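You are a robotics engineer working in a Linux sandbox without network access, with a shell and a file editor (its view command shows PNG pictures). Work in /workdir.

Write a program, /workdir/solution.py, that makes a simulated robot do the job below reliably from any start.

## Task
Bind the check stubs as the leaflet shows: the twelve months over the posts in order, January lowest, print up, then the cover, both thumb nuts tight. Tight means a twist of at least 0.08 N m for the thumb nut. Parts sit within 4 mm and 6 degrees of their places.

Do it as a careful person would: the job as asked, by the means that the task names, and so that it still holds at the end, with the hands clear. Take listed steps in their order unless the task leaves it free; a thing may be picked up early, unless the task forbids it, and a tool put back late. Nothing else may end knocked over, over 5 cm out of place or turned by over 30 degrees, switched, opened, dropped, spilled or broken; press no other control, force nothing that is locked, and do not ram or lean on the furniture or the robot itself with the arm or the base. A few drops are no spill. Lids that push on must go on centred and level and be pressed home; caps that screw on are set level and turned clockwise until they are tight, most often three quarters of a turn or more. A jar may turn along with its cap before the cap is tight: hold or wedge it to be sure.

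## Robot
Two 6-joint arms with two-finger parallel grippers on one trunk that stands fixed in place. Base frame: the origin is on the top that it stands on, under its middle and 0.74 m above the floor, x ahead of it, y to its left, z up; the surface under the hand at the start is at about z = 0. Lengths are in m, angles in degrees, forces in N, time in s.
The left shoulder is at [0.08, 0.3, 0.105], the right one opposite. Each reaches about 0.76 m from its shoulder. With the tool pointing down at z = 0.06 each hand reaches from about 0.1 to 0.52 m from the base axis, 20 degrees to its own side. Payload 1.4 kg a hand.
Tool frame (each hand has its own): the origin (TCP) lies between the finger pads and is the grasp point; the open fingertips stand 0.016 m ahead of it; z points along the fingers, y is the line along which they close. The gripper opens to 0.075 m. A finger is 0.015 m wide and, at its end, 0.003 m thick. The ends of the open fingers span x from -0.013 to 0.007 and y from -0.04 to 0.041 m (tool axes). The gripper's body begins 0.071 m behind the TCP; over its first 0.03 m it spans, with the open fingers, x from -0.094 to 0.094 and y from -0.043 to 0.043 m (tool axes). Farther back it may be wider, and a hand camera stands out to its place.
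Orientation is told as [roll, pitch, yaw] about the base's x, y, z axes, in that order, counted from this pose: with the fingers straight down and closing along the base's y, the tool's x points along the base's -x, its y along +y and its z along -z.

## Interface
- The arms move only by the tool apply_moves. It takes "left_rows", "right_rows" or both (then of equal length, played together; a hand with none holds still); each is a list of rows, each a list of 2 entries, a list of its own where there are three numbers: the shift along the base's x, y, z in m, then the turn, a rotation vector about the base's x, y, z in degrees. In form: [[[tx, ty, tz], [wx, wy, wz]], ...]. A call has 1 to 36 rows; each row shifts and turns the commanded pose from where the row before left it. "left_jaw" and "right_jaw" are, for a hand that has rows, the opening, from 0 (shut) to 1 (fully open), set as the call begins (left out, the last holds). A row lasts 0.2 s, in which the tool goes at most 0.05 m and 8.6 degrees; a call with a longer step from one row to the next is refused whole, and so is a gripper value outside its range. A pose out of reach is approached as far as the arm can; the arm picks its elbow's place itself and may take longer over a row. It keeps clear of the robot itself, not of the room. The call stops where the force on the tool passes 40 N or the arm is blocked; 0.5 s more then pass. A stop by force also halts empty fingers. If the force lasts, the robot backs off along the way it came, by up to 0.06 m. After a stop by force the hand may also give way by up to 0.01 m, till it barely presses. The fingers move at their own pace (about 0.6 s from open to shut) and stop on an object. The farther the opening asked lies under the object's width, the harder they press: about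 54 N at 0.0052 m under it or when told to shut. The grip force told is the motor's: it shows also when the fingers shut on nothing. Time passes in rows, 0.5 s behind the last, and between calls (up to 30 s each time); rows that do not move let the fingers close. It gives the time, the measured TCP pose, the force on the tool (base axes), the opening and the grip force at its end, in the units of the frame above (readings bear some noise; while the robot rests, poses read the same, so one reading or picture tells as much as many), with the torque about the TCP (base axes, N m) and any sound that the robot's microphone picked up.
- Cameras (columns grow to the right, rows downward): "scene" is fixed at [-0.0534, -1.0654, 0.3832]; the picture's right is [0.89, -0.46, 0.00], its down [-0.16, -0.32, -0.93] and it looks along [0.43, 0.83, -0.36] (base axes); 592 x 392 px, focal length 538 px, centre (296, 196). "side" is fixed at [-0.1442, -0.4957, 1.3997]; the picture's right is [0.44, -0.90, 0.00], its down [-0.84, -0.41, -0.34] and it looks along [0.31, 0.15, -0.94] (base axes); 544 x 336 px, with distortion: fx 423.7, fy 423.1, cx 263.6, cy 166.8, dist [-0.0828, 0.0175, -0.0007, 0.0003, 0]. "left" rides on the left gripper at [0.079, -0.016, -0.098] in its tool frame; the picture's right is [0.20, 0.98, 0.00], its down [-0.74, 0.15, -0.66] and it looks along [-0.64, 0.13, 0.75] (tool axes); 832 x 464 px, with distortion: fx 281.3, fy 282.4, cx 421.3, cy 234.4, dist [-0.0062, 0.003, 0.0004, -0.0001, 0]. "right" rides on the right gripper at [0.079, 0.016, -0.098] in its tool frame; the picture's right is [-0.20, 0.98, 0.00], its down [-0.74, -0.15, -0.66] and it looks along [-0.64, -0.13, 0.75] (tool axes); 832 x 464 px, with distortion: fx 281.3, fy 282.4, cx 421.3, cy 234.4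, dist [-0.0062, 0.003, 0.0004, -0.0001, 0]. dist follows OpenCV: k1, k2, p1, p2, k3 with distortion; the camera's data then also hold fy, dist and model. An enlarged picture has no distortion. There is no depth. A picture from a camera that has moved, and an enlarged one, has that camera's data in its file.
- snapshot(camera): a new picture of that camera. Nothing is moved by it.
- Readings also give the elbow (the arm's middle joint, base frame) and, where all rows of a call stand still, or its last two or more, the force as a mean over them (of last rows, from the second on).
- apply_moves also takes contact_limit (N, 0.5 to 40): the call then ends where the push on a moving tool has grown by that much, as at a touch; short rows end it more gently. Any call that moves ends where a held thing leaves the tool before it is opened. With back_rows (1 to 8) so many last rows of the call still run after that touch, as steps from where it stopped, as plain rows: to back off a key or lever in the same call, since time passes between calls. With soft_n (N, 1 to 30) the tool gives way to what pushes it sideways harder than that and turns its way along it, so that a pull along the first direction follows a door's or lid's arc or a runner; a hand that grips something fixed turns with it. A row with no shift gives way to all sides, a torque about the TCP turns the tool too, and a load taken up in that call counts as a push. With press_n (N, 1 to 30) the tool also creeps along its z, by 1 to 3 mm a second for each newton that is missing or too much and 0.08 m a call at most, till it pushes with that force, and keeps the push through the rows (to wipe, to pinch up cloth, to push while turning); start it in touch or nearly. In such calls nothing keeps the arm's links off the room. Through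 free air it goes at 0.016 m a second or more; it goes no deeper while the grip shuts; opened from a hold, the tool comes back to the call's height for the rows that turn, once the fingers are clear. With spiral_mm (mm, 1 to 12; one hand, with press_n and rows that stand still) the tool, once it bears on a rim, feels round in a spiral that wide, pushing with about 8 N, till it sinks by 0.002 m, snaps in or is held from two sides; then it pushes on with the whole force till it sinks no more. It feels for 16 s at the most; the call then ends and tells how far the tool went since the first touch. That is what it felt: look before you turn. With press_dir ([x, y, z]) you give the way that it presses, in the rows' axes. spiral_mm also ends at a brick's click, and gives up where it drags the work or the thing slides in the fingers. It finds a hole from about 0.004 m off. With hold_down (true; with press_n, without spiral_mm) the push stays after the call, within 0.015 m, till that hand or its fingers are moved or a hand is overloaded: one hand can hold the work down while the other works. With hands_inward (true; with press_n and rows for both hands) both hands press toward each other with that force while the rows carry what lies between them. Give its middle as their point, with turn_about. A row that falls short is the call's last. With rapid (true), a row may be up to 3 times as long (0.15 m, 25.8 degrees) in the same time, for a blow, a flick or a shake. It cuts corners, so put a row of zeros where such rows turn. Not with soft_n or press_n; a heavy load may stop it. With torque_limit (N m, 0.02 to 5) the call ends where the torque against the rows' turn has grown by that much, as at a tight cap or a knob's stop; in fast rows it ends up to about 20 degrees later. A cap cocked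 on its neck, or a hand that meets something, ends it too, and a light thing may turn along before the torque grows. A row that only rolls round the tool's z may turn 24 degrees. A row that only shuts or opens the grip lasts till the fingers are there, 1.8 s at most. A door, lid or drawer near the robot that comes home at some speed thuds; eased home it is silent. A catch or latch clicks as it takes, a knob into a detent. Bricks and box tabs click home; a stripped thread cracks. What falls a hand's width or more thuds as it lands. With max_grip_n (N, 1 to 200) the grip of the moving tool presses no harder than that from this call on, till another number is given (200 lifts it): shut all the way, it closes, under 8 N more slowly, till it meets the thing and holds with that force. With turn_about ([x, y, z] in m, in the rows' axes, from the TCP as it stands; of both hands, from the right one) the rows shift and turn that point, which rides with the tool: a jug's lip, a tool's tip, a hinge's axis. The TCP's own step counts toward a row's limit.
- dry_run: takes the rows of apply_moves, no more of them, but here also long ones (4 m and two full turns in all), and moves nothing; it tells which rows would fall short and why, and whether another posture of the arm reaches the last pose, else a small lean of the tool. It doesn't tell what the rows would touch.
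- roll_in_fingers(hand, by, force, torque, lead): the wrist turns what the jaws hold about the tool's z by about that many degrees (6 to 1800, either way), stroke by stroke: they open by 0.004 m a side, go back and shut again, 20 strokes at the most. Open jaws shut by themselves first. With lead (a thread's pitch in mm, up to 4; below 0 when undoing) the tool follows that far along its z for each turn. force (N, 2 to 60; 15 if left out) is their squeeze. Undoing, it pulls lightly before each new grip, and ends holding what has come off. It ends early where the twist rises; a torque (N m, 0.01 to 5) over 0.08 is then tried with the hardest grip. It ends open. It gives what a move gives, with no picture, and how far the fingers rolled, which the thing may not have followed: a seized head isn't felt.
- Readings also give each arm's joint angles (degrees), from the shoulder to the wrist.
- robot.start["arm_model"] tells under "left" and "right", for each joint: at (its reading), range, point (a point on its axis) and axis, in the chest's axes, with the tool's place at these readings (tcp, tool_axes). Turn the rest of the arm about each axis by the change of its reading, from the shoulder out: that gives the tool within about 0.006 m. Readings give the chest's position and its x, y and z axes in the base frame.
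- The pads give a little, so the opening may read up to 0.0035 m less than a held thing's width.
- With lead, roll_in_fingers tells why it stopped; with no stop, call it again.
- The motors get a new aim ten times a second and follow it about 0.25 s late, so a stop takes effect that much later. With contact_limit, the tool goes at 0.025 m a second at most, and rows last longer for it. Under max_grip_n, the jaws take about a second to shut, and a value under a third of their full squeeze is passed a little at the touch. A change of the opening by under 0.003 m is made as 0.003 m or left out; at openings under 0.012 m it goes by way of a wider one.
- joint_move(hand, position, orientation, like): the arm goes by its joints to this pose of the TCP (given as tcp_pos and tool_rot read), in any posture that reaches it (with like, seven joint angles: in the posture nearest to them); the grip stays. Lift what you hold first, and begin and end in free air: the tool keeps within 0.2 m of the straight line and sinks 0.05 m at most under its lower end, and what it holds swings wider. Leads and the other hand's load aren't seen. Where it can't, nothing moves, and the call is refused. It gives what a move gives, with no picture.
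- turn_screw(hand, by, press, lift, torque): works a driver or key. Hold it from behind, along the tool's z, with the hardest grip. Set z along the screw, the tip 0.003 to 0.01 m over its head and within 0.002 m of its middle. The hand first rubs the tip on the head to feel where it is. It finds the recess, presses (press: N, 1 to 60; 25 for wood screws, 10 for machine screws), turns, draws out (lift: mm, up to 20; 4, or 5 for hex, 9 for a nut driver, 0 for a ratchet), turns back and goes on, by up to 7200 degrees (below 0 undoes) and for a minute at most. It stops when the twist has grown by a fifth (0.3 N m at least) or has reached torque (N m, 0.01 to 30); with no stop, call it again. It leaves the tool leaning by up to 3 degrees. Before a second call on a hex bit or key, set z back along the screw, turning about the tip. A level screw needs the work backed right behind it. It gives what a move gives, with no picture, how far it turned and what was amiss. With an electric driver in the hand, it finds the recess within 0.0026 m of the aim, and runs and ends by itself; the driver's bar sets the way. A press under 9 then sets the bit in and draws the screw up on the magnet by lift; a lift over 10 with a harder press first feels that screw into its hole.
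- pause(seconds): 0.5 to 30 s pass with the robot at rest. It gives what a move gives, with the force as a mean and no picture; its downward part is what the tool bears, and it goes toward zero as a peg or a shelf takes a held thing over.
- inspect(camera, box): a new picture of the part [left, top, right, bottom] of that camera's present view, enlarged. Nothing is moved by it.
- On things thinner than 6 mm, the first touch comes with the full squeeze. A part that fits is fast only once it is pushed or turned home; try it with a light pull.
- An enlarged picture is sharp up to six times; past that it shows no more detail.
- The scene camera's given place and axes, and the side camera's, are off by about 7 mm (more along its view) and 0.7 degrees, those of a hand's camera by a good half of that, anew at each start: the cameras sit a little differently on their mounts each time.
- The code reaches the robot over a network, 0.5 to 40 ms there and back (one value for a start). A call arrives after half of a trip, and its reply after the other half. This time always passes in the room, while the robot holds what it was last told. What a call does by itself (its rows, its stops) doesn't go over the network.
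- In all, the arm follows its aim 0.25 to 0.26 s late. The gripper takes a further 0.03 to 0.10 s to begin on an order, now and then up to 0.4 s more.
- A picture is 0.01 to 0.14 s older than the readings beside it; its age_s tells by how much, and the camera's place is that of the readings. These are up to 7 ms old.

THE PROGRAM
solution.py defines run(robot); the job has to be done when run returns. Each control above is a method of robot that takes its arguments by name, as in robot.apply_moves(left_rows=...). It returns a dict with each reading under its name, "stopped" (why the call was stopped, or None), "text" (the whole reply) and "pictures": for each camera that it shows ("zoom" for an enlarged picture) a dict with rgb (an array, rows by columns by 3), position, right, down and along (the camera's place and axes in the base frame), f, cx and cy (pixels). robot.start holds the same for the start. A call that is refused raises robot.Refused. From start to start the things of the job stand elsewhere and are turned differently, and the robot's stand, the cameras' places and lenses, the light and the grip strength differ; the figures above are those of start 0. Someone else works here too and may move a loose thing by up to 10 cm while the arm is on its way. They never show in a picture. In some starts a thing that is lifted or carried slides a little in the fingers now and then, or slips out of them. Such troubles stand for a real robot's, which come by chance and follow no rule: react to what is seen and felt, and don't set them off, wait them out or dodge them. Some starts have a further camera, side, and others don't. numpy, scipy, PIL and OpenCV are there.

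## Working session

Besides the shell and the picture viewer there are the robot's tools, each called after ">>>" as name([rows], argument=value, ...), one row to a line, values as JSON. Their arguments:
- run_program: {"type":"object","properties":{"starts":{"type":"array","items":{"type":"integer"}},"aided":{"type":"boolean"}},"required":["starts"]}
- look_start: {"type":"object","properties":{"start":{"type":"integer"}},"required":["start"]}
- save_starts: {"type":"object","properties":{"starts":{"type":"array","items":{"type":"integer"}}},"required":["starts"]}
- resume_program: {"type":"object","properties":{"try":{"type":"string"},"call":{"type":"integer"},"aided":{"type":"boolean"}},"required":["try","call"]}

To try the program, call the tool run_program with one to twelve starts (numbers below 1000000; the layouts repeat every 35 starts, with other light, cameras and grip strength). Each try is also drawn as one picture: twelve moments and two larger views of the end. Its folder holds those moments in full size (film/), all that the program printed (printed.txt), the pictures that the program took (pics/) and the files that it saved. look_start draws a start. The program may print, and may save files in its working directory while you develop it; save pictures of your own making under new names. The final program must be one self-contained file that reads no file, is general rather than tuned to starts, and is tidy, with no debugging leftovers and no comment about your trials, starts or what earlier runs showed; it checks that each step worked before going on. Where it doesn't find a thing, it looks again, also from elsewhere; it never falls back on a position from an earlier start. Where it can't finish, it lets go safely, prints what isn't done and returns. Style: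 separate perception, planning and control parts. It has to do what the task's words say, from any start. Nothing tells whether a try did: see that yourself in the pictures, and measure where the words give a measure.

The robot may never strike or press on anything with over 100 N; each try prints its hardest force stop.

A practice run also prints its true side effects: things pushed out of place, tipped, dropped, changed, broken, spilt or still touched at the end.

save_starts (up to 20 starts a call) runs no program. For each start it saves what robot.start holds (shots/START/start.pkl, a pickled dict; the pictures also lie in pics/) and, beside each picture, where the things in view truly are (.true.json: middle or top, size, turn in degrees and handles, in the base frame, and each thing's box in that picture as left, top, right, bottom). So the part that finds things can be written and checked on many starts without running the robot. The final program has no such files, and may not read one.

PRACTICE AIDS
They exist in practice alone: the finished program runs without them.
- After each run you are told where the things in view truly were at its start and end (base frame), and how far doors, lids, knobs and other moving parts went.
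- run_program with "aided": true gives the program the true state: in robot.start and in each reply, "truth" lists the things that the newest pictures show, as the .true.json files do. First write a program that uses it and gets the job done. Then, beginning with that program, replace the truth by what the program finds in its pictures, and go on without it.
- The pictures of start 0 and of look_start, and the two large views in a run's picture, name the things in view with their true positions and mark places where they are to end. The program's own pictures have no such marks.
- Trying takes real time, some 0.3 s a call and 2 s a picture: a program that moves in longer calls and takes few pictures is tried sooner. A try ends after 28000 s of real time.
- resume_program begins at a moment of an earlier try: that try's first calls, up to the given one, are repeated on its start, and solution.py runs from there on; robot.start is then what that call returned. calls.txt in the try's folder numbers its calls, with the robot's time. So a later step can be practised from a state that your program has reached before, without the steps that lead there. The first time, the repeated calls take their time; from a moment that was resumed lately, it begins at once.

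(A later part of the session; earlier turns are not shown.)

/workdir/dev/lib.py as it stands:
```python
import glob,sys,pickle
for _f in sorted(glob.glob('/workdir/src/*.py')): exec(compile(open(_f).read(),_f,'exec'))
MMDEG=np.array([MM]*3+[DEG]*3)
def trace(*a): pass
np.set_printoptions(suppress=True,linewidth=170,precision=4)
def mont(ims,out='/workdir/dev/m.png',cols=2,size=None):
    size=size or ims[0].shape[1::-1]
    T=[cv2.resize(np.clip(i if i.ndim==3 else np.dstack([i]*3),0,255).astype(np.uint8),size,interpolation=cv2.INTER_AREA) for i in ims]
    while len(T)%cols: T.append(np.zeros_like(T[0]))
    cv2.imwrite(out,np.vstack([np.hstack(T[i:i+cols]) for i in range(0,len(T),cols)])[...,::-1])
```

```bash
cd /workdir && cat src/56_plans.py src/57_leaf_plans.py src/58_nut_plans.py src/22_model.py; cat dev/devrun.py dev/tr.sh dev/ed.py
```

```text
APPROACH = 45 * MM
HOVER, ENTRY = 8 * MM, 9 * MM


@dataclass
class Grip:
    """How a hand is to take a part: the tool's pose in the part's frame, and the opening to come with."""
    hand: str
    tool: np.ndarray
    opening: float


@dataclass
class Move:
    """A grip, and the pose to let the part go at; without a pose it goes to the file."""
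    cost: float = math.inf
    grip: Grip = None
    spot: np.ndarray = None


def leaning_tool(about, lean):
    """The tool pointing down, leant about its closing line and then turned about the upright."""
    return rotation(Z * about) @ rotation(Y * lean) @ TOOL_DOWN


def grip_pose(turn, depth, along=0.0):
    """The tool's pose with that turn, the fingertips `depth` below the part's top and `along` its x."""
    lowest = (FINGER_TIP * [1, 0, 1] @ turn[2]).min()
    return pose(X * along - turn[:, 2] * [1, 1, 0] * 12 * MM - Z * (depth + lowest), turn)


def varied_best(costs, tools, count=6):
    """Indices of a few cheap tool poses that differ from each other."""
    costs, chosen = costs.copy(), []
    while len(chosen) < count and np.isfinite(costs.min()):
        chosen.append(costs.argmin())
        costs[np.linalg.norm(tools - tools[chosen[-1]], axis=(1, 2)) < 0.3] = np.inf
    return np.array(chosen, int)


class Planner:
    """Chooses how to take a part so that it can be brought to the file, at once or after setting it down.

    A planner for a kind of part adds `grips` (tool poses and how much each is disliked) and their `delivery` costs.
    """
    SIDE_ROOMS = (6.5 * MM, 3.5 * MM)
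    DETOUR, DEAD_END = 3.0, 50.0
    REACH_OF_STACK = 0.3

    def __init__(self, scene):
        self.scene = scene
        self.failed = []

    def picking(self, hand, name, frames, tools):
        """For a part at each of the frames and each tool pose: the cost of taking it so, and the opening."""
        tools = frames[:, None] @ tools
        costs, openings = np.full(tools.shape[:2], np.inf), np.zeros(tools.shape[:2])
        for rank, room in enumerate(self.SIDE_ROOMS):
            opening, wanted = size_of(name)[1] + 2 * room, np.isinf(costs)
            router = router_for(self.scene, hand, opening, [name])
            costs[wanted], openings[wanted] = router.strain(tools[wanted]) + 0.7 * rank, opening
            wanted &= np.isfinite(costs)
            costs[wanted] += router.strain(raised(APPROACH) @ tools[wanted], 3 * MM) / 2
        return costs, openings

    def taking(self, hand, name):
        """The cost of each grip where the part lies, and the openings. A grip like one that has failed costs more."""
        frame, (tools, dislikes) = self.scene.things[name], self.grips(name)
        (costs,), (openings,) = self.picking(hand, name, frame[None], tools)
        for failed_hand, failed_tool in self.failed:
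            apart = np.linalg.norm((frame @ tools - failed_tool) * [1, 1, 1, 8], axis=(1, 2))
            costs += (failed_hand == hand) * 1.5 * np.exp(-apart / 0.4)
        return costs + dislikes, openings

    def ease(self, name):
        return min(self.taking(hand, name)[0].min() for hand in HANDS)

    def without(self, names):
        """A planner for the table without these parts."""
        planner = copy.copy(self)
        planner.scene = copy.copy(self.scene)
        planner.scene.things = {name: frame for name, frame in self.scene.things.items() if name not in names}
        return planner

    def at_turn_of(self, name):
        """A planner for the time when all the leaves before this part are on the posts."""
        stack = list(itertools.takewhile(lambda leaf: leaf != name, LEAVES))
        later = self.without(set(stack) - set(self.scene.stack))
        later.scene.stack = stack
        return later

    def direct(self, name):
        """The best way to take a part straight to the file."""
        tools, best = self.grips(name)[0], Move()
        for hand in HANDS:
            costs, openings = self.taking(hand, name)
            costs += self.delivery(hand, name)
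            if costs.min() < best.cost:
                best = Move(costs.min(), Grip(hand, tools[costs.argmin()], openings[costs.argmin()]))
        return best

    def detour(self, name):
        """The best way to take a part now to a place from which it can go to the file when its turn comes."""
        tools, best = self.grips(name)[0], Move()
        spots = self.spots(name)
        onward = self.at_turn_of(name).onward(name, spots)
        for hand in HANDS:
            costs, openings = self.taking(hand, name)
            chosen = varied_best(costs, tools)
            totals = self.picking(hand, name, spots, tools[chosen])[0] + costs[chosen] + onward[:, None] + self.DETOUR
            if totals.min(initial=np.inf) < best.cost:
                spot, index = np.unravel_index(totals.argmin(), totals.shape)
                best = Move(totals.min(), Grip(hand, tools[chosen[index]], openings[chosen[index]]), spots[spot])
        return best

    def onward(self, name, spots):
        """The cost of getting a part that is let go at each of these poses to the file."""
        rests = np.array([self.rest(name, spot) for spot in spots]).reshape(-1, 4, 4)
        (tools, dislikes), onward = self.grips(name), self.DEAD_END + 10 * (1 - rests[:, 2, 2])
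        for hand in HANDS:
            costs = self.delivery(hand, name) + dislikes
            chosen = varied_best(costs, tools)
            totals = self.picking(hand, name, rests, tools[chosen])[0] + costs[chosen]
            onward = np.minimum(onward, totals.min(1, initial=np.inf))
        return onward + np.linalg.norm(spots[:, :2, 3] - self.scene.things[FILE][:2, 3], axis=1)

    def plan(self, name):
        direct = self.direct(name)
        return direct if direct.cost < self.DETOUR + 1 else min(direct, self.detour(name), key=lambda move: move.cost)

    def precaution(self, name):
        """A move that takes a part away while it can be, if the growing stack would wall it in; else None."""
        if math.dist(self.scene.things[name][:2, 3], self.scene.things[FILE][:2, 3]) > self.REACH_OF_STACK:
            return None
        later = self.at_turn_of(name).ease(name)
        if later > self.DETOUR and self.ease(name) < later - 0.5:
            move = self.detour(name)
            return move if move.cost < self.DEAD_END else None
        return None

    def hindrances(self, name):
        """The loose parts that keep the fingers from this one, the worst first."""
        apart = {other: math.dist(self.scene.things[other][:3, 3], self.scene.things[name][:3, 3])
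                 for other in self.scene.loose_parts() if other != name}
        near = [other for other in apart if apart[other] < COVER_SIZE[0] + 10 * MM]
        if np.isinf(self.without(near).ease(name)):
            return []
        return sorted(near, key=lambda other: (self.without([other]).ease(name), apart[other]))

    def way_out(self, hand, name, tool):
        """The best pose to set a part down at that is held with this tool pose; None if there is none."""
        spots = self.spots(name)
        costs = self.picking(hand, name, spots, tool[None])[0][:, 0] + self.at_turn_of(name).onward(name, spots)
        return spots[costs.argmin()] if np.isfinite(costs.min(initial=np.inf)) else None

    def spots(self, name, count=400):
        """Level poses for a part, on the mat or before it, with room around."""
        scene, reach = self.scene, MAT_SIZE[:2] / 2 - 30 * MM
        drawn = np.random.default_rng(2).uniform([-reach[0] - 0.12, -reach[1], -math.pi], [*reach, math.pi], (4000, 3))
        spots = np.array([scene.mat @ flat_pose(x, y, size_of(name)[2], yaw) for x, y, yaw in drawn])
        spheres = spheres_of(name)
        boxes = thing_boxes(scene, [name]) + robot_boxes(scene.belief.models, None)
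        gaps = clearance(boxes, centres_at(spots, spheres), spheres[:, 3])
        free = []
        for spot in spots[(gaps > 12 * MM) & (spots[:, 0, 3] > 0.1)]:
            ground = scene.ground_under(name, spot)
            if ground is not None and len(free) < count:
                free.append(raised(ground - MAT_TOP) @ spot)
        return np.array(free).reshape(-1, 4, 4)

    def rest(self, name, spot):
        """Where a part that is let go at a pose comes to lie."""
        return spot
class LeafPlanner(Planner):
    LEANS = np.array([np.eye(4)] + [pose(turn=rotation(axis * 4 * DEG)) for axis in (X, -X, Y, -Y)])

    @staticmethod
    @functools.cache
    def grips(name):
        """Grips across a leaf's width. A lean towards the camera shows a post best."""
        tools, dislikes = [], []
        for about, lean, along, spare in itertools.product((0, 180), range(-35, 31, 5), range(-42, 43, 14), (2, 4)):
            tools.append(grip_pose(leaning_tool(about * DEG, lean * DEG), size_of(name)[2] - spare * MM, along * MM))
            dislikes.append(abs(lean + 20) / 40 + (along / 30) ** 2 + (spare - 2) / 2)
        return np.array(tools), np.array(dislikes)

    def delivery(self, hand, name):
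        return self.threading(hand, name, self.grips(name)[0])[0]

    def over_posts(self, name, height):
        """A leaf's pose with its underside that high over the posts' tips."""
        return self.scene.things[FILE] @ raised(POST_HEIGHT + size_of(name)[2] + height)

    def threading(self, hand, name, tools):
        """For each tool pose in the leaf's frame: the cost, the leaf's lean, and the lowest height that it can go to."""
        router = router_for(self.scene, hand, size_of(name)[1] + 2 * self.SIDE_ROOMS[0], [name])
        entry = sum(router.strain(self.over_posts(name, height) @ self.LEANS[:, None] @ tools) / 2
                    for height in (HOVER, -ENTRY)) + 1.5 * (np.arange(len(self.LEANS)) > 0)[:, None]
        costs, leans, lowest = entry.min(0), self.LEANS[entry.argmin(0)], np.full(len(tools), -ENTRY)
        seat = stack_height(self.scene.stack) - POST_HEIGHT + 2 * MM
        going = np.isfinite(costs)
        for height in np.linspace(-ENTRY, seat, math.ceil(abs(seat + ENTRY) / (6 * MM)) + 1)[1:]:
            going[going] = np.isfinite(router.strain(self.over_posts(name, height) @ tools[going], 2 * MM))
            lowest[going] = height
        lowest = np.maximum(lowest, seat)
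        return costs + np.maximum(lowest - seat - 55 * MM, 0) / (20 * MM), leans, lowest
@dataclass
class Stroke:
    """A clockwise turn of a nut on its post: the tool's first pose in the frame of the seat, and the angle."""
    cost: float
    hand: str
    tool: np.ndarray
    angle: float


class NutPlanner(Planner):
    SPIN = 15 * DEG
    OVERHEAD = THREAD_LENGTH + 14 * MM
    SPINS = np.array([flat_pose(0, 0, 0, -angle) for angle in np.arange(0, 2 * math.pi - 1e-6, SPIN)])
    SCREWING_LEANS = np.arange(-35, 21, 5) * DEG
    OTHER_LEANS = np.array([30, 50, 60, 90, 145, 155, -50, -60, -90, -145, -155]) * DEG

    def __init__(self, scene):
        super().__init__(scene)
        self.screwing = np.array([grip_pose(leaning_tool(0, lean), NUT_SIZE[2] - 3 * MM) for lean in self.SCREWING_LEANS])
        others = np.array([NUT_MIDDLE @ pose(turn=leaning_tool(0, lean)) @ raised(-12 * MM) for lean in self.OTHER_LEANS])
        self.tools = (self.SPINS @ np.concatenate([self.screwing, others])[:, None]).reshape(-1, 4, 4)
        self.dislikes = np.r_[np.abs(self.SCREWING_LEANS + 10 * DEG) / (30 * DEG), np.ones(len(others))]

    def grips(self, name):
        """Grips across a nut's knurl, from all sides."""
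        return self.tools, np.repeat(self.dislikes, len(self.SPINS))

    def delivery(self, hand, name):
        costs = [stroke.cost for stroke in self.strokes(hand, name, self.screwing)]
        return np.repeat(costs + [np.inf] * len(self.OTHER_LEANS), len(self.SPINS))

    def strokes(self, hand, name, tools):
        """For each tool pose in the nut's frame, the best stroke with it."""
        router = router_for(self.scene, hand, NUT_SIZE[1] + 2 * self.SIDE_ROOMS[0], [name])
        spun = self.SPINS[:, None] @ tools
        strain = sum(router.strain(self.scene.seat(name) @ raised(height) @ spun, 0.0) / 2 for height in (NUT_HOME, self.OVERHEAD))
        lengths = (12, 10, 8, 6, 4, 2)
        costs = np.array([sum(np.roll(strain, -k, 0) for k in range(steps + 1)) / (steps + 1) + 6 / steps - 0.5
                          for steps in lengths])
        best = zip(*np.unravel_index(costs.reshape(-1, len(tools)).argmin(0), costs.shape[:2]), itertools.count())
        return [Stroke(costs[length, first, index], hand, spun[first, index], lengths[length] * self.SPIN)
                for length, first, index in best]

    def best_stroke(self, name):
        """The best stroke of either hand for a nut that sits on its post."""
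        options = [(stroke.cost + dislike, stroke) for hand in HANDS
                   for stroke, dislike in zip(self.strokes(hand, name, self.screwing), self.dislikes)]
        return min(options, key=lambda option: option[0])[1]

    def spots(self, name, count=400):
        """A nut may also be let go on its rim: it then falls upright or, if tipped farther, onto its side."""
        spots = []
        for spot, tip, spin in zip(super().spots(name, count), itertools.cycle((0, 0, 0, 25, 110)), itertools.cycle(self.SPINS)):
            frame = NUT_MIDDLE @ pose(turn=rotation(X * tip * DEG)) @ spin @ inverse(NUT_MIDDLE)
            spots.append(raised((nut_height(frame) - NUT_SIZE[2]) / 2) @ spot @ frame)
        return np.array(spots).reshape(-1, 4, 4)

    def rest(self, name, spot):
        return fallen_flat(spot)
class ArmModel:
    """A linkage with its errors, so that it relates joint readings to the tool's true pose.

    The errors are: joint offsets, joint drift, flex under gravity, the turret's backlash, a nudge of the foot.
    """
    OFFSETS, DRIFT, FLEX, BACKLASH, FOOT = slice(0, 6), slice(6, 12), slice(12, 16), 16, slice(17, 23)
    TYPICAL = np.r_[np.zeros(12), np.array([0.1, 0.15, 0.6, 0.9, -0.1]) * DEG, np.zeros(6)]
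    DRIFT_SPREAD = np.array([0.12, 0.08, 0.1, 0.15, 0.15, 0.25]) * DEG
    SPREAD = np.r_[np.full(6, 2 * DEG), DRIFT_SPREAD, np.array([0.1, 0.1, 0.4, 0.4, 0.07]) * DEG,
                   np.full(3, 10 * MM), np.array([0.3, 0.8, 0.01]) * DEG]
    WEIGHTS = np.array([12.7, 9.8, 8.3, 5.9])

    def __init__(self, start, hand):
        self.linkage = Linkage(start, hand)
        self.home = self.linkage.joints(read_pose(start, hand))
        self.errors = self.TYPICAL.copy()
        self.mount = camera_mount(hand)
        self.slack = 0.0

    def gravity(self, q):
        """Torques of the arm's own weight on the three pitch joints and the side joint."""
        chain, tool = self.linkage.skeleton(q)
        hand = tool[..., :3, 3] + tool[..., :3, :3] @ np.array([-0.04, 0.0, -0.09])
        centres = np.stack([(chain[..., 0, :] + chain[..., 1, :]) / 2, (chain[..., 1, :] + chain[..., 2, :]) / 2,
                            chain[..., 3, :], hand], -2)
        turret = turns(2, q[..., 0])
        centres, chain = centres @ turret, chain @ turret
        torques = [(centres[..., j:, 0] - chain[..., j:j + 1, 0]) @ self.WEIGHTS[j:] for j in range(3)]
        aside = centres[..., 3, 1] - chain[..., 3, 1]
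        torques.append(-aside * self.WEIGHTS[3] * np.cos(q[..., 1:4].sum(-1)))
        return np.stack(torques, -1)

    def basis(self, q):
        """How the true joint angles depend on the errors."""
        basis = np.zeros(q.shape + (len(self.errors),))
        basis[..., self.OFFSETS] = basis[..., self.DRIFT] = np.eye(6)
        basis[..., 1:5, self.FLEX] = self.gravity(q)[..., None] * np.eye(4)
        basis[..., 0, self.BACKLASH] = self.slack
        return basis

    def foot(self):
        return nudge(pose(self.linkage.foot), self.errors[self.FOOT])

    def displacement(self):
        return self.foot() @ pose(-self.linkage.foot)

    def skeleton(self, q):
        chain, tool = self.linkage.skeleton(q + self.basis(q) @ self.errors)
        return carry(self.displacement(), chain), self.displacement() @ tool

    def forward(self, q):
        return self.skeleton(q)[1]

    def joints(self, tool):
        """The readings at which the tool truly has this pose."""
        true = self.linkage.joints(inverse(self.displacement()) @ tool)
        rough = true - self.basis(true) @ self.errors
        return true - self.basis(rough) @ self.errors

    def margin(self, tool):
        return self.linkage.margin(self.joints(tool))

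    def camera_slopes(self, q):
        """The camera's pose, and how it is nudged by the errors and by a nudge of its mount."""
        camera, *varied = self.forward(q + np.vstack([np.zeros(6), 1e-5 * np.eye(6)])) @ self.mount
        slopes = np.array([difference(camera, other) for other in varied]).T / 1e-5 @ self.basis(q)
        slopes[:, self.FOOT] = adjoint(inverse(self.foot()) @ camera)
        return camera, np.hstack([slopes, np.eye(6)])
# appended to development builds only
import pickle, os, sys, traceback, time
MMDEG = np.array([MM] * 3 + [DEG] * 3)
np.set_printoptions(suppress=True, linewidth=200, precision=2)
_D = dict(calls=0, pics=0, job=None, log=open('trace.txt', 'w'), t0=time.time())
def _fmt(a):
    if isinstance(a, (float, np.floating)): return '%.3g' % a
    return str(a).replace('\n', '')
def trace(*a):
    if a[0] == 'CHECKPOINT':
        job = a[1]; w = job.worker
        pickle.dump(dict(belief=_state(w.belief), scene={k: v for k, v in vars(w.scene).items() if k not in ('belief', 'things', 'held')}, held=w.scene.held and (w.scene.held.name, w.scene.held.frame), hand=w.arm.hand), open('state_%d.pkl' % _D['calls'], 'wb'))
        a = ('CHECKPOINT', 'call', _D['calls'], 'stack', len(w.scene.stack), 'real %d s' % (time.time() - _D['t0']))
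    line = ' '.join(map(_fmt, a)); _D['log'].write(line + '\n'); _D['log'].flush()
    if a[0] in ('SETBACK', 'NOTE'): print('call', _D['calls'], line)
def _state(B): return dict(things=dict(B.things), slots=B.slots, covariance=B.covariance, postures=B.postures, models={h: (m.errors, m.mount, m.slack, m.home) for h, m in B.models.items()})
def _load(job, S):
    w = job.worker; B = w.belief; b = S['belief']; B.things.update(b['things']); B.slots, B.covariance, B.postures = b['slots'], b['covariance'], b['postures']
    for h, m in B.models.items(): m.errors, m.mount, m.slack, m.home = b['models'][h]
    vars(w.scene).update(S['scene']); w.arm = w.arms[S['hand']]
    if S.get('held'): w.scene.held = Held(*S['held'])
class Spy:
    def __init__(s, robot): s.r = robot; s.start = robot.start; s.Refused = robot.Refused
    def __getattr__(s, name):
        def call(**k):
            _D['calls'] += 1; r = getattr(s.r, name)(**k); w = _D['job'].worker
            if name in ('snapshot', 'inspect'):
                p = dict(list(r['pictures'].values())[0]); p['rgb'] = cv2.imencode('.jpg', p['rgb'], [cv2.IMWRITE_JPEG_QUALITY, 98, cv2.IMWRITE_JPEG_SAMPLING_FACTOR, cv2.IMWRITE_JPEG_SAMPLING_FACTOR_444])[1]; held = w.scene.held
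                pickle.dump(dict(pic=p, hand=w.arm.hand, q=w.arm.q, opening=w.arm.opening, camera=w.arm.camera, mount=w.arm.model.mount, things=dict(w.scene.things), stack=list(w.scene.stack), held=held and (held.name, held.frame), truth=r.get('truth'), mat=w.scene.mat), open('look_%04d.pkl' % _D['calls'], 'wb'))
                trace('#%d' % _D['calls'], name, *k.values())
            elif name != 'dry_run':
                h = 'left' if 'left_rows' in k or k.get('hand') == 'left' else 'right'
                extra = [l[:200] for l in r.get('text', '').split('\n') if any(x in l for x in ('out of reach', 'sound', 'heard', 'thud', 'crack', 'click'))]
                trace('#%d' % _D['calls'], h[0], name[:5], len(k.get(h + '_rows', [])), {a: b for a, b in k.items() if 'rows' not in a} or '', 'd', np.round(np.sum([x[0] for x in k.get(h + '_rows', [STILL])], 0) / MM, 1), 't', int(r['clock']), np.round(np.array(r[h + '_tcp_pos']) / MM, 1), 'F', r[h + '_wrist_force'], 'T', r[h + '_torque'], 'w %.1f' % (r[h + '_width'] / MM), r[h + '_grasp_force'], ('STOP ' + r['stopped']) if r.get('stopped') else '', extra or '')
            return r
        return call
def dev_job(robot):
    spy = Spy(robot)
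    if RESUME:
        run_, call = RESUME; first = pickle.load(open('/workdir/runs/%s/start.pkl' % run_, 'rb')); spy.start = dict(first, **{k: v for k, v in robot.start.items() if k not in ('pictures', 'arm_model')})
        now = spy.start; spy.start = first; job = _D['job'] = Job(spy)
        for arm in job.worker.arms.values(): arm.note(now if arm.hand + '_tcp_pos' in robot.start else first)
        _load(job, pickle.load(open('/workdir/runs/%s/state_%d.pkl' % (run_, call), 'rb'))); _D['calls'] = call
    else: first = robot.start; job = _D['job'] = Job(spy)
    pickle.dump(first, open('start.pkl', 'wb'))
    return job
def run(robot):
    job = dev_job(robot)
    try: EXPERIMENT(job)
    except Exception: print(traceback.format_exc()[-900:]); trace(traceback.format_exc())
    print('calls', _D['calls'], 'real %d s' % (time.time() - _D['t0']), 'stack', len(job.scene.stack))
def EXPERIMENT(job):
    try: job.do()
    except Setback as e: print('GAVE UP', e, job.undone())
    job.stand_clear()
# tr.sh RUN FROM TO
awk -v a=$2 -v b=$3 '/^#[0-9]+ /{n=substr($1,2)+0} n>=a && n<=b' /workdir/runs/$1/trace.txt | sed 's/the torque grew by the amount asked; the commanded pose is now the measured one/TQ/; s/max_grip_n/g/; s/right_jaw/j/; s/left_jaw/j/; s/  */ /g' | cut -c1-${4:-230}
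def sub(p,*pairs):
    p='/workdir/src/'+p; s=open(p).read()
    for a,b in pairs:
        assert s.count(a)==1,(p,a,s.count(a)); s=s.replace(a,b)
    open(p,'w').write(s)
def cut(p,a,b,new):
    p='/workdir/src/'+p; s=open(p).read(); i=s.index(a); j=s.index(b,i) if b else len(s); open(p,'w').write(s[:i]+new+s[j:])
```

```bash
cd /workdir && ls runs | tail -20; r=$(ls runs | grep 022 | grep 167); echo $r; bash dev/tr.sh $r 505 545 260; cat dev/v.py dev/rl.py
```

```text
018_start3
019_start105
019_start120
019_start133
020_start105
020_start120
020_start133
021_start120
022_start141
022_start148
022_start150
022_start151
022_start154
022_start155
022_start157
022_start159
022_start160
022_start165
022_start167
022_start169
022_start167
#505 snapshot left
#506 inspect left [334, 154, 520, 258]
held not fitted 0.389 37
held 0.949 94 [ 0.85 3.62 3.33 9.78 30.33 2.66]
follow FILE True 0.842 32 [ 0.06 -0.47 0.33 -0.04 -0.04 -0.03] 1.24
saw COV FIL
pressed {'spiral_mm': 3} [-3.53 -1.44 10.42] 28.5
#507 l apply 3 d [ 0.1 0.2 17.2] t 635 [341.2 -10.3 179. ] F [-0.4, 2.5, 1.6] T [0.0, -0.08, 0.0] w 18.2 16.2 
#508 l apply 14 d [-6.1 7.9 18.2] t 639 [328.4 -8.1 188.6] F [-0.6, 0.1, -0.6] T [-0.01, 0.0, 0.01] w 18.2 15.9 
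#509 snapshot left
#510 inspect left [340, 157, 532, 264]
held 0.881 89 [ 1.76 -1.09 0.02 0.14 -0.07 -0. ]
follow FILE True 0.676 23 [-1.34 0.06 -0.05 -0. 0.33 -0.15] 8.71
saw COV FIL
#511 inspect left [384, 147, 542, 235]
follow FIRST TIP False 0.643 27 [ 4.4 1.76 0.67 -0.14 -0.05 -0.06] 3.92
#512 l apply 15 d [ 3.8 -3.6 5.7] t 643 [332.7 -12.4 196. ] F [1.6, -3.6, 1.8] T [0.01, 0.08, -0.01] w 18.2 16 
#513 snapshot left
#514 inspect left [339, 158, 529, 264]
held 0.92 92 [-1.55 0.37 0.03 0.32 0.01 0. ]
follow FILE True 0.7 42 [ 0.3 -0.63 0.16 0.04 -0.1 0.21] 3.85
saw COV FIL
#515 inspect left [365, 119, 520, 205]
follow FIRST TIP True 0.762 32 [-2.04 4.65 -1.01 -0.13 0.08 -0.01] 3.32
#516 l apply 3 d [ 0.5 0. -12. ] t 644 [332.6 -12.4 183.5] F [1.1, -2.9, 1.2] T [0.01, 0.02, 0.01] w 18.2 16.3 
#517 snapshot left
#518 inspect left [339, 157, 531, 264]
held 0.94 94 [ 0.2 -0.07 -0.01 -0.03 -0. 0. ]
follow FILE True 0.767 46 [ 0. -0.84 0.23 -0.12 -0.03 -0.13] 2.03
saw COV FIL
#519 l apply 1 d [ 0.5 0.2 -1.2] t 645 [334.1 -12.1 182. ] F [-0.2, -1.0, 0.2] T [-0.05, -0.02, 0.02] w 18.2 16 
#520 l apply 1 d [0.3 1. 0.3] t 646 [334.5 -11.1 183. ] F [0.4, -1.2, 1.0] T [0.0, 0.03, -0.01] w 18.2 15.8 
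#521 l apply 1 d [-0.1 0. -0.8] t 646 [333.6 -9.7 181.5] F [-0.8, 1.3, -0.7] T [-0.01, 0.02, -0.01] w 18.2 15.9 
#522 l apply 1 d [ 0.8 -1.4 0.7] t 647 [335. -11.1 182.2] F [-1.1, 4.5, -2.0] T [-0.05, -0.06, 0.04] w 18.2 15.9 
#523 l apply 1 d [-0.6 0. -0. ] t 648 [335.1 -10.9 182.7] F [0.1, -2.9, 0.9] T [0.0, 0.0, -0.01] w 18.2 16.4 
#524 l apply 10 {'press_n': 5, 'press_dir': [0.0, 0.0, -1.0]} d [0. 0. 0.] t 650 [335.3 -11.2 179.7] F [-0.9, -1.5, 4.2] T [-0.01, 0.06, 0.01] w 18.2 16.2 
#525 snapshot left
#526 inspect left [339, 157, 530, 264]
held not fitted 0.794 77
held 0.951 98 [-0.03 -1.29 0.15 0.48 -0.18 -0. ]
follow FILE True 0.9 36 [-0.25 -0.47 0.05 -0.1 -0.04 0.14] 2.77
saw COV FIL
pressed {} [ 1.22 2.11 10.71] 1.24
#527 l apply 10 {'press_n': 5, 'press_dir': [0.0, 0.0, -1.0], 'spiral_mm': 4} d [0. 0. 0.] t 659 [340.7 -11.2 176.1] F [-1.2, 2.1, -0.9] T [0.03, -0.04, 0.01] w 18.2 15.6 STOP stopped in row 10 (left hand): it sank and bears again, or is held from two sides; t
#528 snapshot left
#529 inspect left [336, 157, 528, 264]
held not fitted 0.756 96
held not fitted 0.485 50
#530 l apply 3 d [ 0.1 0.2 17.2] t 661 [336.8 -13. 186.6] F [-0.7, 2.1, -1.7] T [0.03, -0.03, -0.01] w 18.2 16.7 
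SETBACK cannot see how FIRST NUT lies in the fingers
CHECKPOINT call 530 stack 13 real 1045 s
#531 l apply 9 d [ -3.1 247.8 -109.2] t 664 [335.1 234.8 78.3] F [1.9, -1.1, 0.2] T [0.06, 0.01, 0.04] w 18.2 15.6 
#532 snapshot left
#533 inspect left [336, 157, 528, 264]
held not fitted 0.35 35
held 0.989 92 [ 3.84 -3.37 0.27 14.68 39.44 5.29]
follow FILE False 0 0 [0. 0. 0. 0. 0. 0.] 0
saw
#534 l apply 16 d [-15. 6.8 -32.1] t 668 [315.5 233.3 53.6] F [-3.0, -1.4, 1.6] T [0.04, 0.78, 0.11] w 18.2 15.8 STOP stopped in row 14 (left hand): the force on the tool passed its limit at 56 N (the readings are from after the stop); the commanded pose is no
#535 l apply 9 {'contact_limit': 14.0} d [ 3.9 7.4 -19.4] t 669 [310.7 234.4 49.8] F [1.3, -2.3, 0.7] T [0.0, 0.06, 0.06] w 18.2 15.6 STOP stopped in row 3 (left hand): the force on the tool passed its limit at 45 N (the readings are from after the stop); the 
#536 l apply 1 {'g': 200, 'j': 0.36266666666666664} d [0. 0. 0.] t 670 [314.6 233.6 54. ] F [-0.6, -1.0, 1.1] T [0.05, 0.07, 0.02] w 27.2 0.1 
#537 l apply 5 d [ 0.6 0.2 45.4] t 671 [313.7 234.1 95.9] F [1.1, 0.4, -1.1] T [0.0, -0.04, 0.01] w 27.2 0 
CHECKPOINT call 537 stack 13 real 1060 s
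MOVE FIRST NUT 0.895 left [-0.24 -0.24 -0.94] [2.9 2.9 7.98] 0.0322 False
#538 l apply 1 {'g': 200, 'j': 0.42933333333333334} d [0. 0. 0.] t 672 [314. 234.3 97.2] F [-1.1, 1.2, -1.1] T [-0.02, -0.03, -0.01] w 32.1 0.1 
#539 l apply 19 d [ 12.9 5.2 -24.5] t 677 [327.8 239.2 73.7] F [-0.4, 0.3, -0.9] T [0.03, 0.02, 0.01] w 32.1 0 
#540 snapshot left
follow FILE False 1 18 [ 1.18 0.32 1.86 0.09 -0.2 -0.01] 2.18
saw
#541 inspect left [350, 97, 509, 185]
follow FIRST NUT True 0.986 139 [-7.71 5.42 0.47 0.37 0.07 0. ] 7.47
#542 l apply 4 {'contact_limit': 14.0} d [-10.2 2.6 -28.6] t 679 [317.4 242.5 45.9] F [-0.1, -0.8, -0.2] T [0.02, 0.03, 0.0] w 32.1 0 
#543 inspect left [343, 132, 516, 229]
follow FIRST NUT True 0.908 129 [ 0.24 -0.23 0.38 -0.12 0.05 -0. ] 0.369
#544 l apply 1 d [ 0.6 -0.8 -1.4] t 680 [318. 241.9 44.2] F [3.1, 0.1, 0.4] T [0.06, 0.01, -0.05] w 32.1 0.1 
#545 l apply 3 {'contact_limit': 14.0} d [ -0.3 -0.8 -15.8] t 681 [317.6 241.4 29.9] F [0.5, -0.4, 1.0] T [-0.01, 0.02, -0.01] w 32.1 0 
exec(open('/workdir/dev/rl.py').read())
ims=[]
for n in map(int,sys.argv[2:]):
    L=load(sys.argv[1],n); v=L['view']; im=v.rgb.astype(np.uint8).copy(); back=inverse(L['camera'])
    if L['held']:
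        name,fr=L['held']; overlay(v,barrel_outline(fr) if name in NUTS else leaf_outline(v,name,fr),fr,im,(0,255,0))
    for name,f in L['things'].items():
        fr=back@f
        if fr[2,3]>.03: overlay(v,tip_outline(v,fr) if 'TIP' in name else barrel_outline(fr) if name in NUTS else file_outline(v,stack_height(L['stack']),fr) if name==FILE else leaf_outline(v,name,fr)[::2],fr,im)
    cv2.putText(im,str(n),(5,25),0,.8,(255,255,0),2); ims.append(im)
mont(ims,size=(624,348) if len(ims)<5 else (500,279),cols=2 if len(ims)<5 else 3)
exec(open('/workdir/dev/lib.py').read())
def load(run, n):
    L = pickle.load(open('/workdir/runs/%s/look_%04d.pkl' % (run, n), 'rb'))
    p = dict(L['pic']); p['rgb'] = cv2.imdecode(p['rgb'], 1); L['view'] = View(p); L['pic'] = p
    return L
def overlay(view, outline, frame, img=None, colour=(255, 0, 0), scale=1):
    img = cv2.resize(view.rgb.astype(np.uint8), None, fx=scale, fy=scale, interpolation=cv2.INTER_CUBIC) if img is None else img
    for u, v in view.project(carry(frame, outline.points)):
        if abs(u) < 5000 and abs(v) < 5000: cv2.circle(img, (int(((u + .5) * scale - .5) * 8), int(((v + .5) * scale - .5) * 8)), 6, colour, -1, cv2.LINE_AA, 3)
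    return img
```

```bash
cd /workdir && grep -n "SETBACK" runs/022_start*/trace.txt | cut -c1-140; bash dev/tr.sh 022_start157 408 445 200
```

```text
runs/022_start148/trace.txt:184:SETBACK the file is not where it was
runs/022_start150/trace.txt:250:SETBACK the fingers did not get down beside MAY
runs/022_start150/trace.txt:266:SETBACK the fingers did not get down beside MAY
runs/022_start150/trace.txt:272:SETBACK the arm was stopped on its way
runs/022_start150/trace.txt:289:SETBACK the fingers did not get down beside MAY
runs/022_start150/trace.txt:295:SETBACK the arm was stopped on its way
runs/022_start150/trace.txt:312:SETBACK the fingers did not get down beside MAY
runs/022_start150/trace.txt:328:SETBACK the fingers did not get down beside MAY
runs/022_start150/trace.txt:334:SETBACK the arm was stopped on its way
runs/022_start150/trace.txt:351:SETBACK the fingers did not get down beside MAY
runs/022_start150/trace.txt:357:SETBACK the arm was stopped on its way
runs/022_start151/trace.txt:224:SETBACK APRIL is not where it was
runs/022_start151/trace.txt:294:SETBACK MAY is not in the fingers
runs/022_start154/trace.txt:380:SETBACK the fingers did not get down beside JULY
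runs/022_start154/trace.txt:396:SETBACK the fingers did not get down beside JULY
runs/022_start154/trace.txt:690:SETBACK DECEMBER is not where it was
runs/022_start155/trace.txt:793:SETBACK DECEMBER is not in the fingers
runs/022_start155/trace.txt:911:SETBACK FIRST NUT is not in the fingers
runs/022_start155/trace.txt:1278:SETBACK SECOND NUT is not where it was
runs/022_start155/trace.txt:1336:SETBACK SECOND NUT is not where it was
runs/022_start155/trace.txt:1347:SETBACK SECOND NUT is not where it was
runs/022_start155/trace.txt:1499:SETBACK SECOND NUT is not in the fingers
runs/022_start155/trace.txt:1651:SETBACK SECOND NUT is not in the fingers
runs/022_start155/trace.txt:1802:SETBACK SECOND NUT is not in the fingers
runs/022_start155/trace.txt:1956:SETBACK SECOND NUT is not in the fingers
runs/022_start155/trace.txt:2115:SETBACK SECOND NUT cannot be set on its post as it is held
runs/022_start155/trace.txt:2129:SETBACK no grip found for SECOND NUT
runs/022_start155/trace.txt:2421:SETBACK SECOND NUT was not found
runs/022_start157/trace.txt:81:SETBACK the fingers did not get down beside FIRST NUT
runs/022_start157/trace.txt:277:SETBACK APRIL is not where it was
runs/022_start157/trace.txt:697:SETBACK the file is not where it was
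runs/022_start157/trace.txt:885:SETBACK FIRST NUT is not in the fingers
runs/022_start159/trace.txt:356:SETBACK JULY is not where it was
runs/022_start159/trace.txt:555:SETBACK the file is not where it was
runs/022_start160/trace.txt:687:SETBACK COVER has moved
runs/022_start160/trace.txt:756:SETBACK the fingers did not get down beside FIRST NUT
runs/022_start160/trace.txt:776:SETBACK the fingers did not get down beside FIRST NUT
runs/022_start160/trace.txt:796:SETBACK the fingers did not get down beside FIRST NUT
runs/022_start165/trace.txt:409:SETBACK AUGUST is not in the fingers
runs/022_start167/trace.txt:682:SETBACK the fingers did not get down beside COVER
runs/022_start167/trace.txt:691:SETBACK COVER is not where it was
runs/022_start167/trace.txt:873:SETBACK cannot see how FIRST NUT lies in the fingers
runs/022_start169/trace.txt:259:SETBACK the fingers did not get down beside MAY
runs/022_start169/trace.txt:297:SETBACK MAY has moved
runs/022_start169/trace.txt:305:SETBACK MAY has moved
runs/022_start169/trace.txt:356:SETBACK no grip found for JUNE
runs/022_start169/trace.txt:363:SETBACK no grip found for JUNE
runs/022_start169/trace.txt:620:SETBACK OCTOBER is not in the fingers
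runs/022_start169/trace.txt:977:SETBACK the file is not where it was
runs/022_start169/trace.txt:980:SETBACK FIRST NUT is not in the fingers
runs/022_start169/trace.txt:1144:SETBACK FIRST NUT cannot be set on its post as it is held
runs/022_start169/trace.txt:1147:SETBACK FIRST NUT is not in the fingers
runs/022_start169/trace.txt:1299:SETBACK FIRST NUT is not in the fingers
runs/022_start169/trace.txt:1448:SETBACK FIRST NUT is not in the fingers
runs/022_start169/trace.txt:1602:SETBACK FIRST NUT is not in the fingers
runs/022_start169/trace.txt:1919:SETBACK FIRST NUT is not in the fingers
runs/022_start169/trace.txt:2245:SETBACK FIRST NUT is not in the fingers
runs/022_start169/trace.txt:2534:SETBACK FIRST NUT was not found
#408 l apply 11 d [ 118.2 266.8 -110.8] t 513 [394.5 462.8 69.4] F [-1.0, -0.8, 0.3] T [-0.01, 0.01, 0.0] w 65.4 0 
#409 snapshot left
follow FILE True 1 31 [ 0.92 0.97 0.41 -0.08 0.06 -0.19] 6.65
saw COV DEC FIL NOV
#410 l apply 4 {'contact_limit': 14.0} d [ -1.1 1.4 -30.4] t 515 [393.8 464.3 39.7] F [1.1, 0.6, 0.0] T [-0.03, 0.01, 0.0] w 65.4 0.1 
#411 snapshot left
follow FILE False 1 10 [ 0.27 0.4 0.17 -0.02 0.03 0.07] 0.515
saw COV DEC NOV
#412 l apply 1 d [-0. -0.5 -1.3] t 515 [393.1 464.7 38. ] F [-3.8, -1.5, -1.2] T [0.07, 0.01, 0.0] w 65.4 0.1 
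#413 l apply 1 d [ 0.7 -0.9 0.4] t 516 [393.8 463.2 38.2] F [-2.4, 0.2, -0.6] T [-0.01, 0.0, -0.02] w 65.4 0.1 
#414 l apply 3 {'contact_limit': 14.0} d [ 0.4 -0.3 -12.8] t 517 [394.5 464.1 26.7] F [-0.2, 0.4, 1.0] T [0.02, 0.03, -0.01] w 65.4 0 
#415 l apply 1 d [-0.4 -0.7 -1.2] t 518 [393.4 463.5 24. ] F [-0.7, -0.2, 1.6] T [-0.04, 0.01, -0.04] w 65.4 0 
#416 l apply 1 d [ 0.7 -0.2 1.5] t 519 [394. 463.5 25.3] F [-2.0, -0.6, 0.2] T [0.0, -0.03, -0.01] w 65.4 0 
#417 l apply 1 {'g': 20.0, 'j': 0.0} d [0. 0. 0.] t 520 [394.3 463.2 25.4] F [-0.2, -0.2, -0.9] T [-0.06, 0.07, -0.01] w 51.5 19.6 
#418 l apply 5 d [ 0.2 -0.3 44.5] t 522 [394.3 461.6 65.8] F [-0.5, 0.6, -2.1] T [-0.01, 0.02, -0.01] w 51.5 20.1 
#419 snapshot left
held 0.994 162 [ 0.27 -0.1 0.1 -0.17 -0.09 0.35]
follow FILE True 1 44 [-0.06 0.52 0.27 -0.02 0.12 -0.08] 2.03
saw COV DEC FIL
#420 l apply 11 d [-120.8 -280.8 115.3] t 525 [274.1 179.8 185.5] F [0.7, 0.0, 0.0] T [-0.07, 0.01, -0.01] w 51.5 19.4 
#421 snapshot left
held 0.994 162 [-0.05 0.01 0.04 0.05 -0.04 -0.01]
follow FILE False 0 0 [0. 0. 0. 0. 0. 0.] 0
saw COV
#422 snapshot left
held 0.988 161 [ 0. -0. -0.01 0.04 -0.02 -0. ]
follow FILE False 0 0 [0. 0. 0. 0. 0. 0.] 0
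saw COV
SETBACK the file is not where it was
CHECKPOINT call 422 stack 10 real 762 s
#423 l apply 22 d [49.8 12.3 87.2] t 531 [324. 193.4 270.9] F [1.3, 0.6, 1.5] T [0.04, -0.01, 0.06] w 51.5 20 
#424 snapshot left
held 0.969 158 [-0.04 -0.16 0.05 0.31 0.05 0.04]
saw COV DEC
#425 l apply 19 d [-14.3 181.4 -39.4] t 536 [310.6 373.5 232.5] F [2.3, -1.2, 2.2] T [-0.06, -0.06, 0.02] w 51.5 20.1 
#426 snapshot left
held 1 163 [ 0.09 0.28 -0.15 -0.24 -0.18 -0.06]
saw COV
CHECKPOINT call 426 stack 10 real 780 s
#427 l apply 21 d [-126. -275.4 -160.7] t 543 [183.7 99.2 72.9] F [0.1, 0.7, -0.1] T [-0.06, 0.01, 0.03] w 51.5 19.1 
#428 snapshot left
held 1 163 [-0.03 -0.08 0.04 -0.15 0.05 -0.01]
follow FILE True 0.941 32 [-1.17 1.46 0.25 0.13 0.21 0.09] 8.81
saw FIL OCT
#429 l apply 4 d [ 0.7 -1.8 -34.4] t 545 [183.9 98. 39.5] F [-0.2, -0.6, 1.3] T [0.0, 0.02, 0.02] w 51.5 19.7 
#430 l apply 3 {'contact_limit': 14.0} d [ 0.3 -1. -12.4] t 546 [184.2 96.1 27.4] F [0.3, -0.3, 1.9] T [-0.05, 0.05, 0.02] w 51.5 20.2 
#431 l apply 1 {'g': 200, 'j': 0.8} d [0. 0. 0.] t 547 [184.5 96.6 26.1] F [-1.2, 0.6, -0.1] T [0.01, -0.01, 0.04] w 59.5 0 
#432 l apply 5 d [ 0.7 0.8 45. ] t 548 [185.4 98.7 69.5] F [-0.2, -0.4, -0.2] T [-0.02, 0.01, 0.03] w 59.5 0.1 
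CHECKPOINT call 432 stack 10 real 796 s
MOVE NOVEMBER 0.643 left [ 0.34 0. -0.94] [9.9 0. 9.98] 0.065 False
#433 l apply 1 {'g': 200, 'j': 0.8666666666666667} d [0. 0. 0.] t 549 [185.2 98.5 69.9] F [0.4, 0.2, 0.1] T [-0.01, -0.01, 0.01] w 65.4 0 
#434 l apply 4 d [ 1. 14.1 1. ] t 550 [186.7 110.9 72.5] F [0.2, -1.2, 1.6] T [-0.01, 0.03, 0.02] w 65.4 0 
#435 snapshot left
follow FILE True 0.769 30 [-0.06 0.96 0.11 0.01 0.11 -0.36] 3.59
saw FIL NOV OCT
#436 l apply 4 {'contact_limit': 14.0} d [ -0.6 1.4 -32. ] t 553 [186.5 112.3 41.4] F [-0.4, -1.2, 2.2] T [0.07, 0.0, 0.04] w 65.4 0.1 
#437 snapshot left
follow FILE True 0.896 43 [-0.57 -0.56 0.52 -0.39 0.16 -0.33] 3.99
saw FIL NOV
#438 l apply 1 d [-0.5 0.1 -2.2] t 553 [186.7 112.5 39.3] F [-1.2, 0.0, 0.8] T [0.02, -0.01, 0.01] w 65.4 0 
#439 l apply 3 {'contact_limit': 14.0} d [ -0.9 -0.3 -13.1] t 555 [185.6 112.2 25.5] F [2.1, -1.9, 0.8] T [0.01, 0.02, -0.02] w 65.4 0.1 
#440 l apply 1 d [-0.4 -0.5 0.7] t 555 [185.2 112.2 25.3] F [-0.3, -0.1, -0.4] T [0.0, -0.04, -0.01] w 65.4 0.1 
#441 l apply 1 d [ 0. -0.5 0.9] t 556 [185.2 111.8 25.8] F [0.1, 0.7, -1.3] T [-0.02, -0.01, -0.02] w 65.4 0 
#442 l apply 1 {'g': 20.0, 'j': 0.0} d [0. 0. 0.] t 558 [183.7 111.9 26.1] F [-1.0, 0.1, 0.0] T [-0.01, 0.03, 0.03] w 51.2 18.7 
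#443 l apply 5 d [ 0.6 0.7 46.1] t 559 [184.1 112.1 70.2] F [0.3, -0.1, -0.9] T [-0.01, -0.03, 0.01] w 51.2 18.2 
#444 snapshot left
held 0.93 146 [-0.47 -1.42 0.58 0.05 0.06 -0.68]
follow FILE True 0.725 29 [-0.22 0.07 0.13 -0.13 0.06 0.03] 0.387
saw FIL OCT
#445 l apply 7 d [ 48.8 87.3 114.5] t 561 [232.4 198.9 185.7] F [-0.3, -1.3, -1.3] T [-0.04, 0.02, 0.04] w 51.2 18.3 
```

```bash
cd /workdir && python3 dev/v.py 022_start157 419 421 424 446; bash dev/tr.sh 022_start159 326 340 160
```

```text
#326 r apply 1 d [ 1.1 -1.1 -0.6] t 415 [103. 39.4 36.6] F [0.1, 0.6, 0.4] T [0.01, 0.02, 0.0] w 65.2 0 
#327 r apply 3 {'contact_limit': 14.0} d [ 0.7 0.2 -12. ] t 416 [103.8 37.3 25. ] F [-0.5, -0.2, 1.3] T [-0.02, 0.0, 0.0] w 65.2 0.1 
#328 r apply 1 d [ 0.2 2.5 -0.4] t 417 [103.8 39.9 23.5] F [0.1, -1.2, 0.9] T [0.04, -0.03, -0.04] w 65.2 0.1 
#329 r apply 1 d [ 0.1 -0.1 1.1] t 418 [104.2 40.5 24.9] F [-0.5, -2.8, -0.1] T [0.04, -0.02, 0.01] w 65.2 0 
#330 r apply 1 {'g': 20.0, 'j': 0.0} d [0. 0. 0.] t 420 [104.4 40.7 24.4] F [0.1, 2.7, -0.6] T [0.0, 0.05, 0.01] w 51.5 16 
#331 r apply 5 d [ 0.5 -0.5 44.3] t 421 [104.2 39.6 64.2] F [1.3, -3.4, -2.0] T [0.05, -0.02, 0.05] w 51.5 15.6 
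#332 snapshot right
held 1 144 [-0.42 -0.68 0.07 0.07 -0.38 -0.2 ]
follow FILE False 0 0 [0. 0. 0. 0. 0. 0.] 0
saw DEC NOV
#333 r apply 28 d [ 215.4 -201.6 115.2] t 427 [ 321.7 -161.8 183.1] F [2.2, 1.4, 1.0] T [-0.07, 0.01, 0.01] w 51.5 16 
#334 snapshot right
held 0.993 143 [-0.13 0.07 0.13 0.07 -0.01 -0.05]
follow FILE False 0 0 [0. 0. 0. 0. 0. 0.] 0
saw COV
#335 snapshot right
held 0.993 143 [-0. -0. 0.01 -0.01 -0.02 -0. ]
follow FILE False 0 0 [0. 0. 0. 0. 0. 0.] 0
saw COV
SETBACK the file is not where it was
CHECKPOINT call 335 stack 9 real 635 s
#336 r apply 13 d [74.2 44.1 58.4] t 432 [ 395.4 -116.4 240. ] F [5.6, -0.9, 2.9] T [0.03, 0.04, 0.02] w 51.5 16 
#337 snapshot right
held 0.938 135 [ 0. 0.2 -0.07 0.06 -0.11 -0.03]
saw COV DEC
#338 r apply 7 d [-108.4 -122.7 -14. ] t 434 [ 289.5 -242.5 226.6] F [1.0, -0.1, 1.0] T [-0.08, 0.0, -0.03] w 51.5 16.1 
#339 snapshot right
held 0.903 130 [0.06 0.04 0.1 0.15 0.12 0.05]
saw NOV
CHECKPOINT call 339 stack 9 real 647 s
#340 r apply 13 d [ -66.8 32.4 -159.1] t 440 [ 217.6 -207.7 68.7] F [0.1, -0.3, -1.0] T [0.03, 0.0, 0.02] w 51.5 15.8 
```

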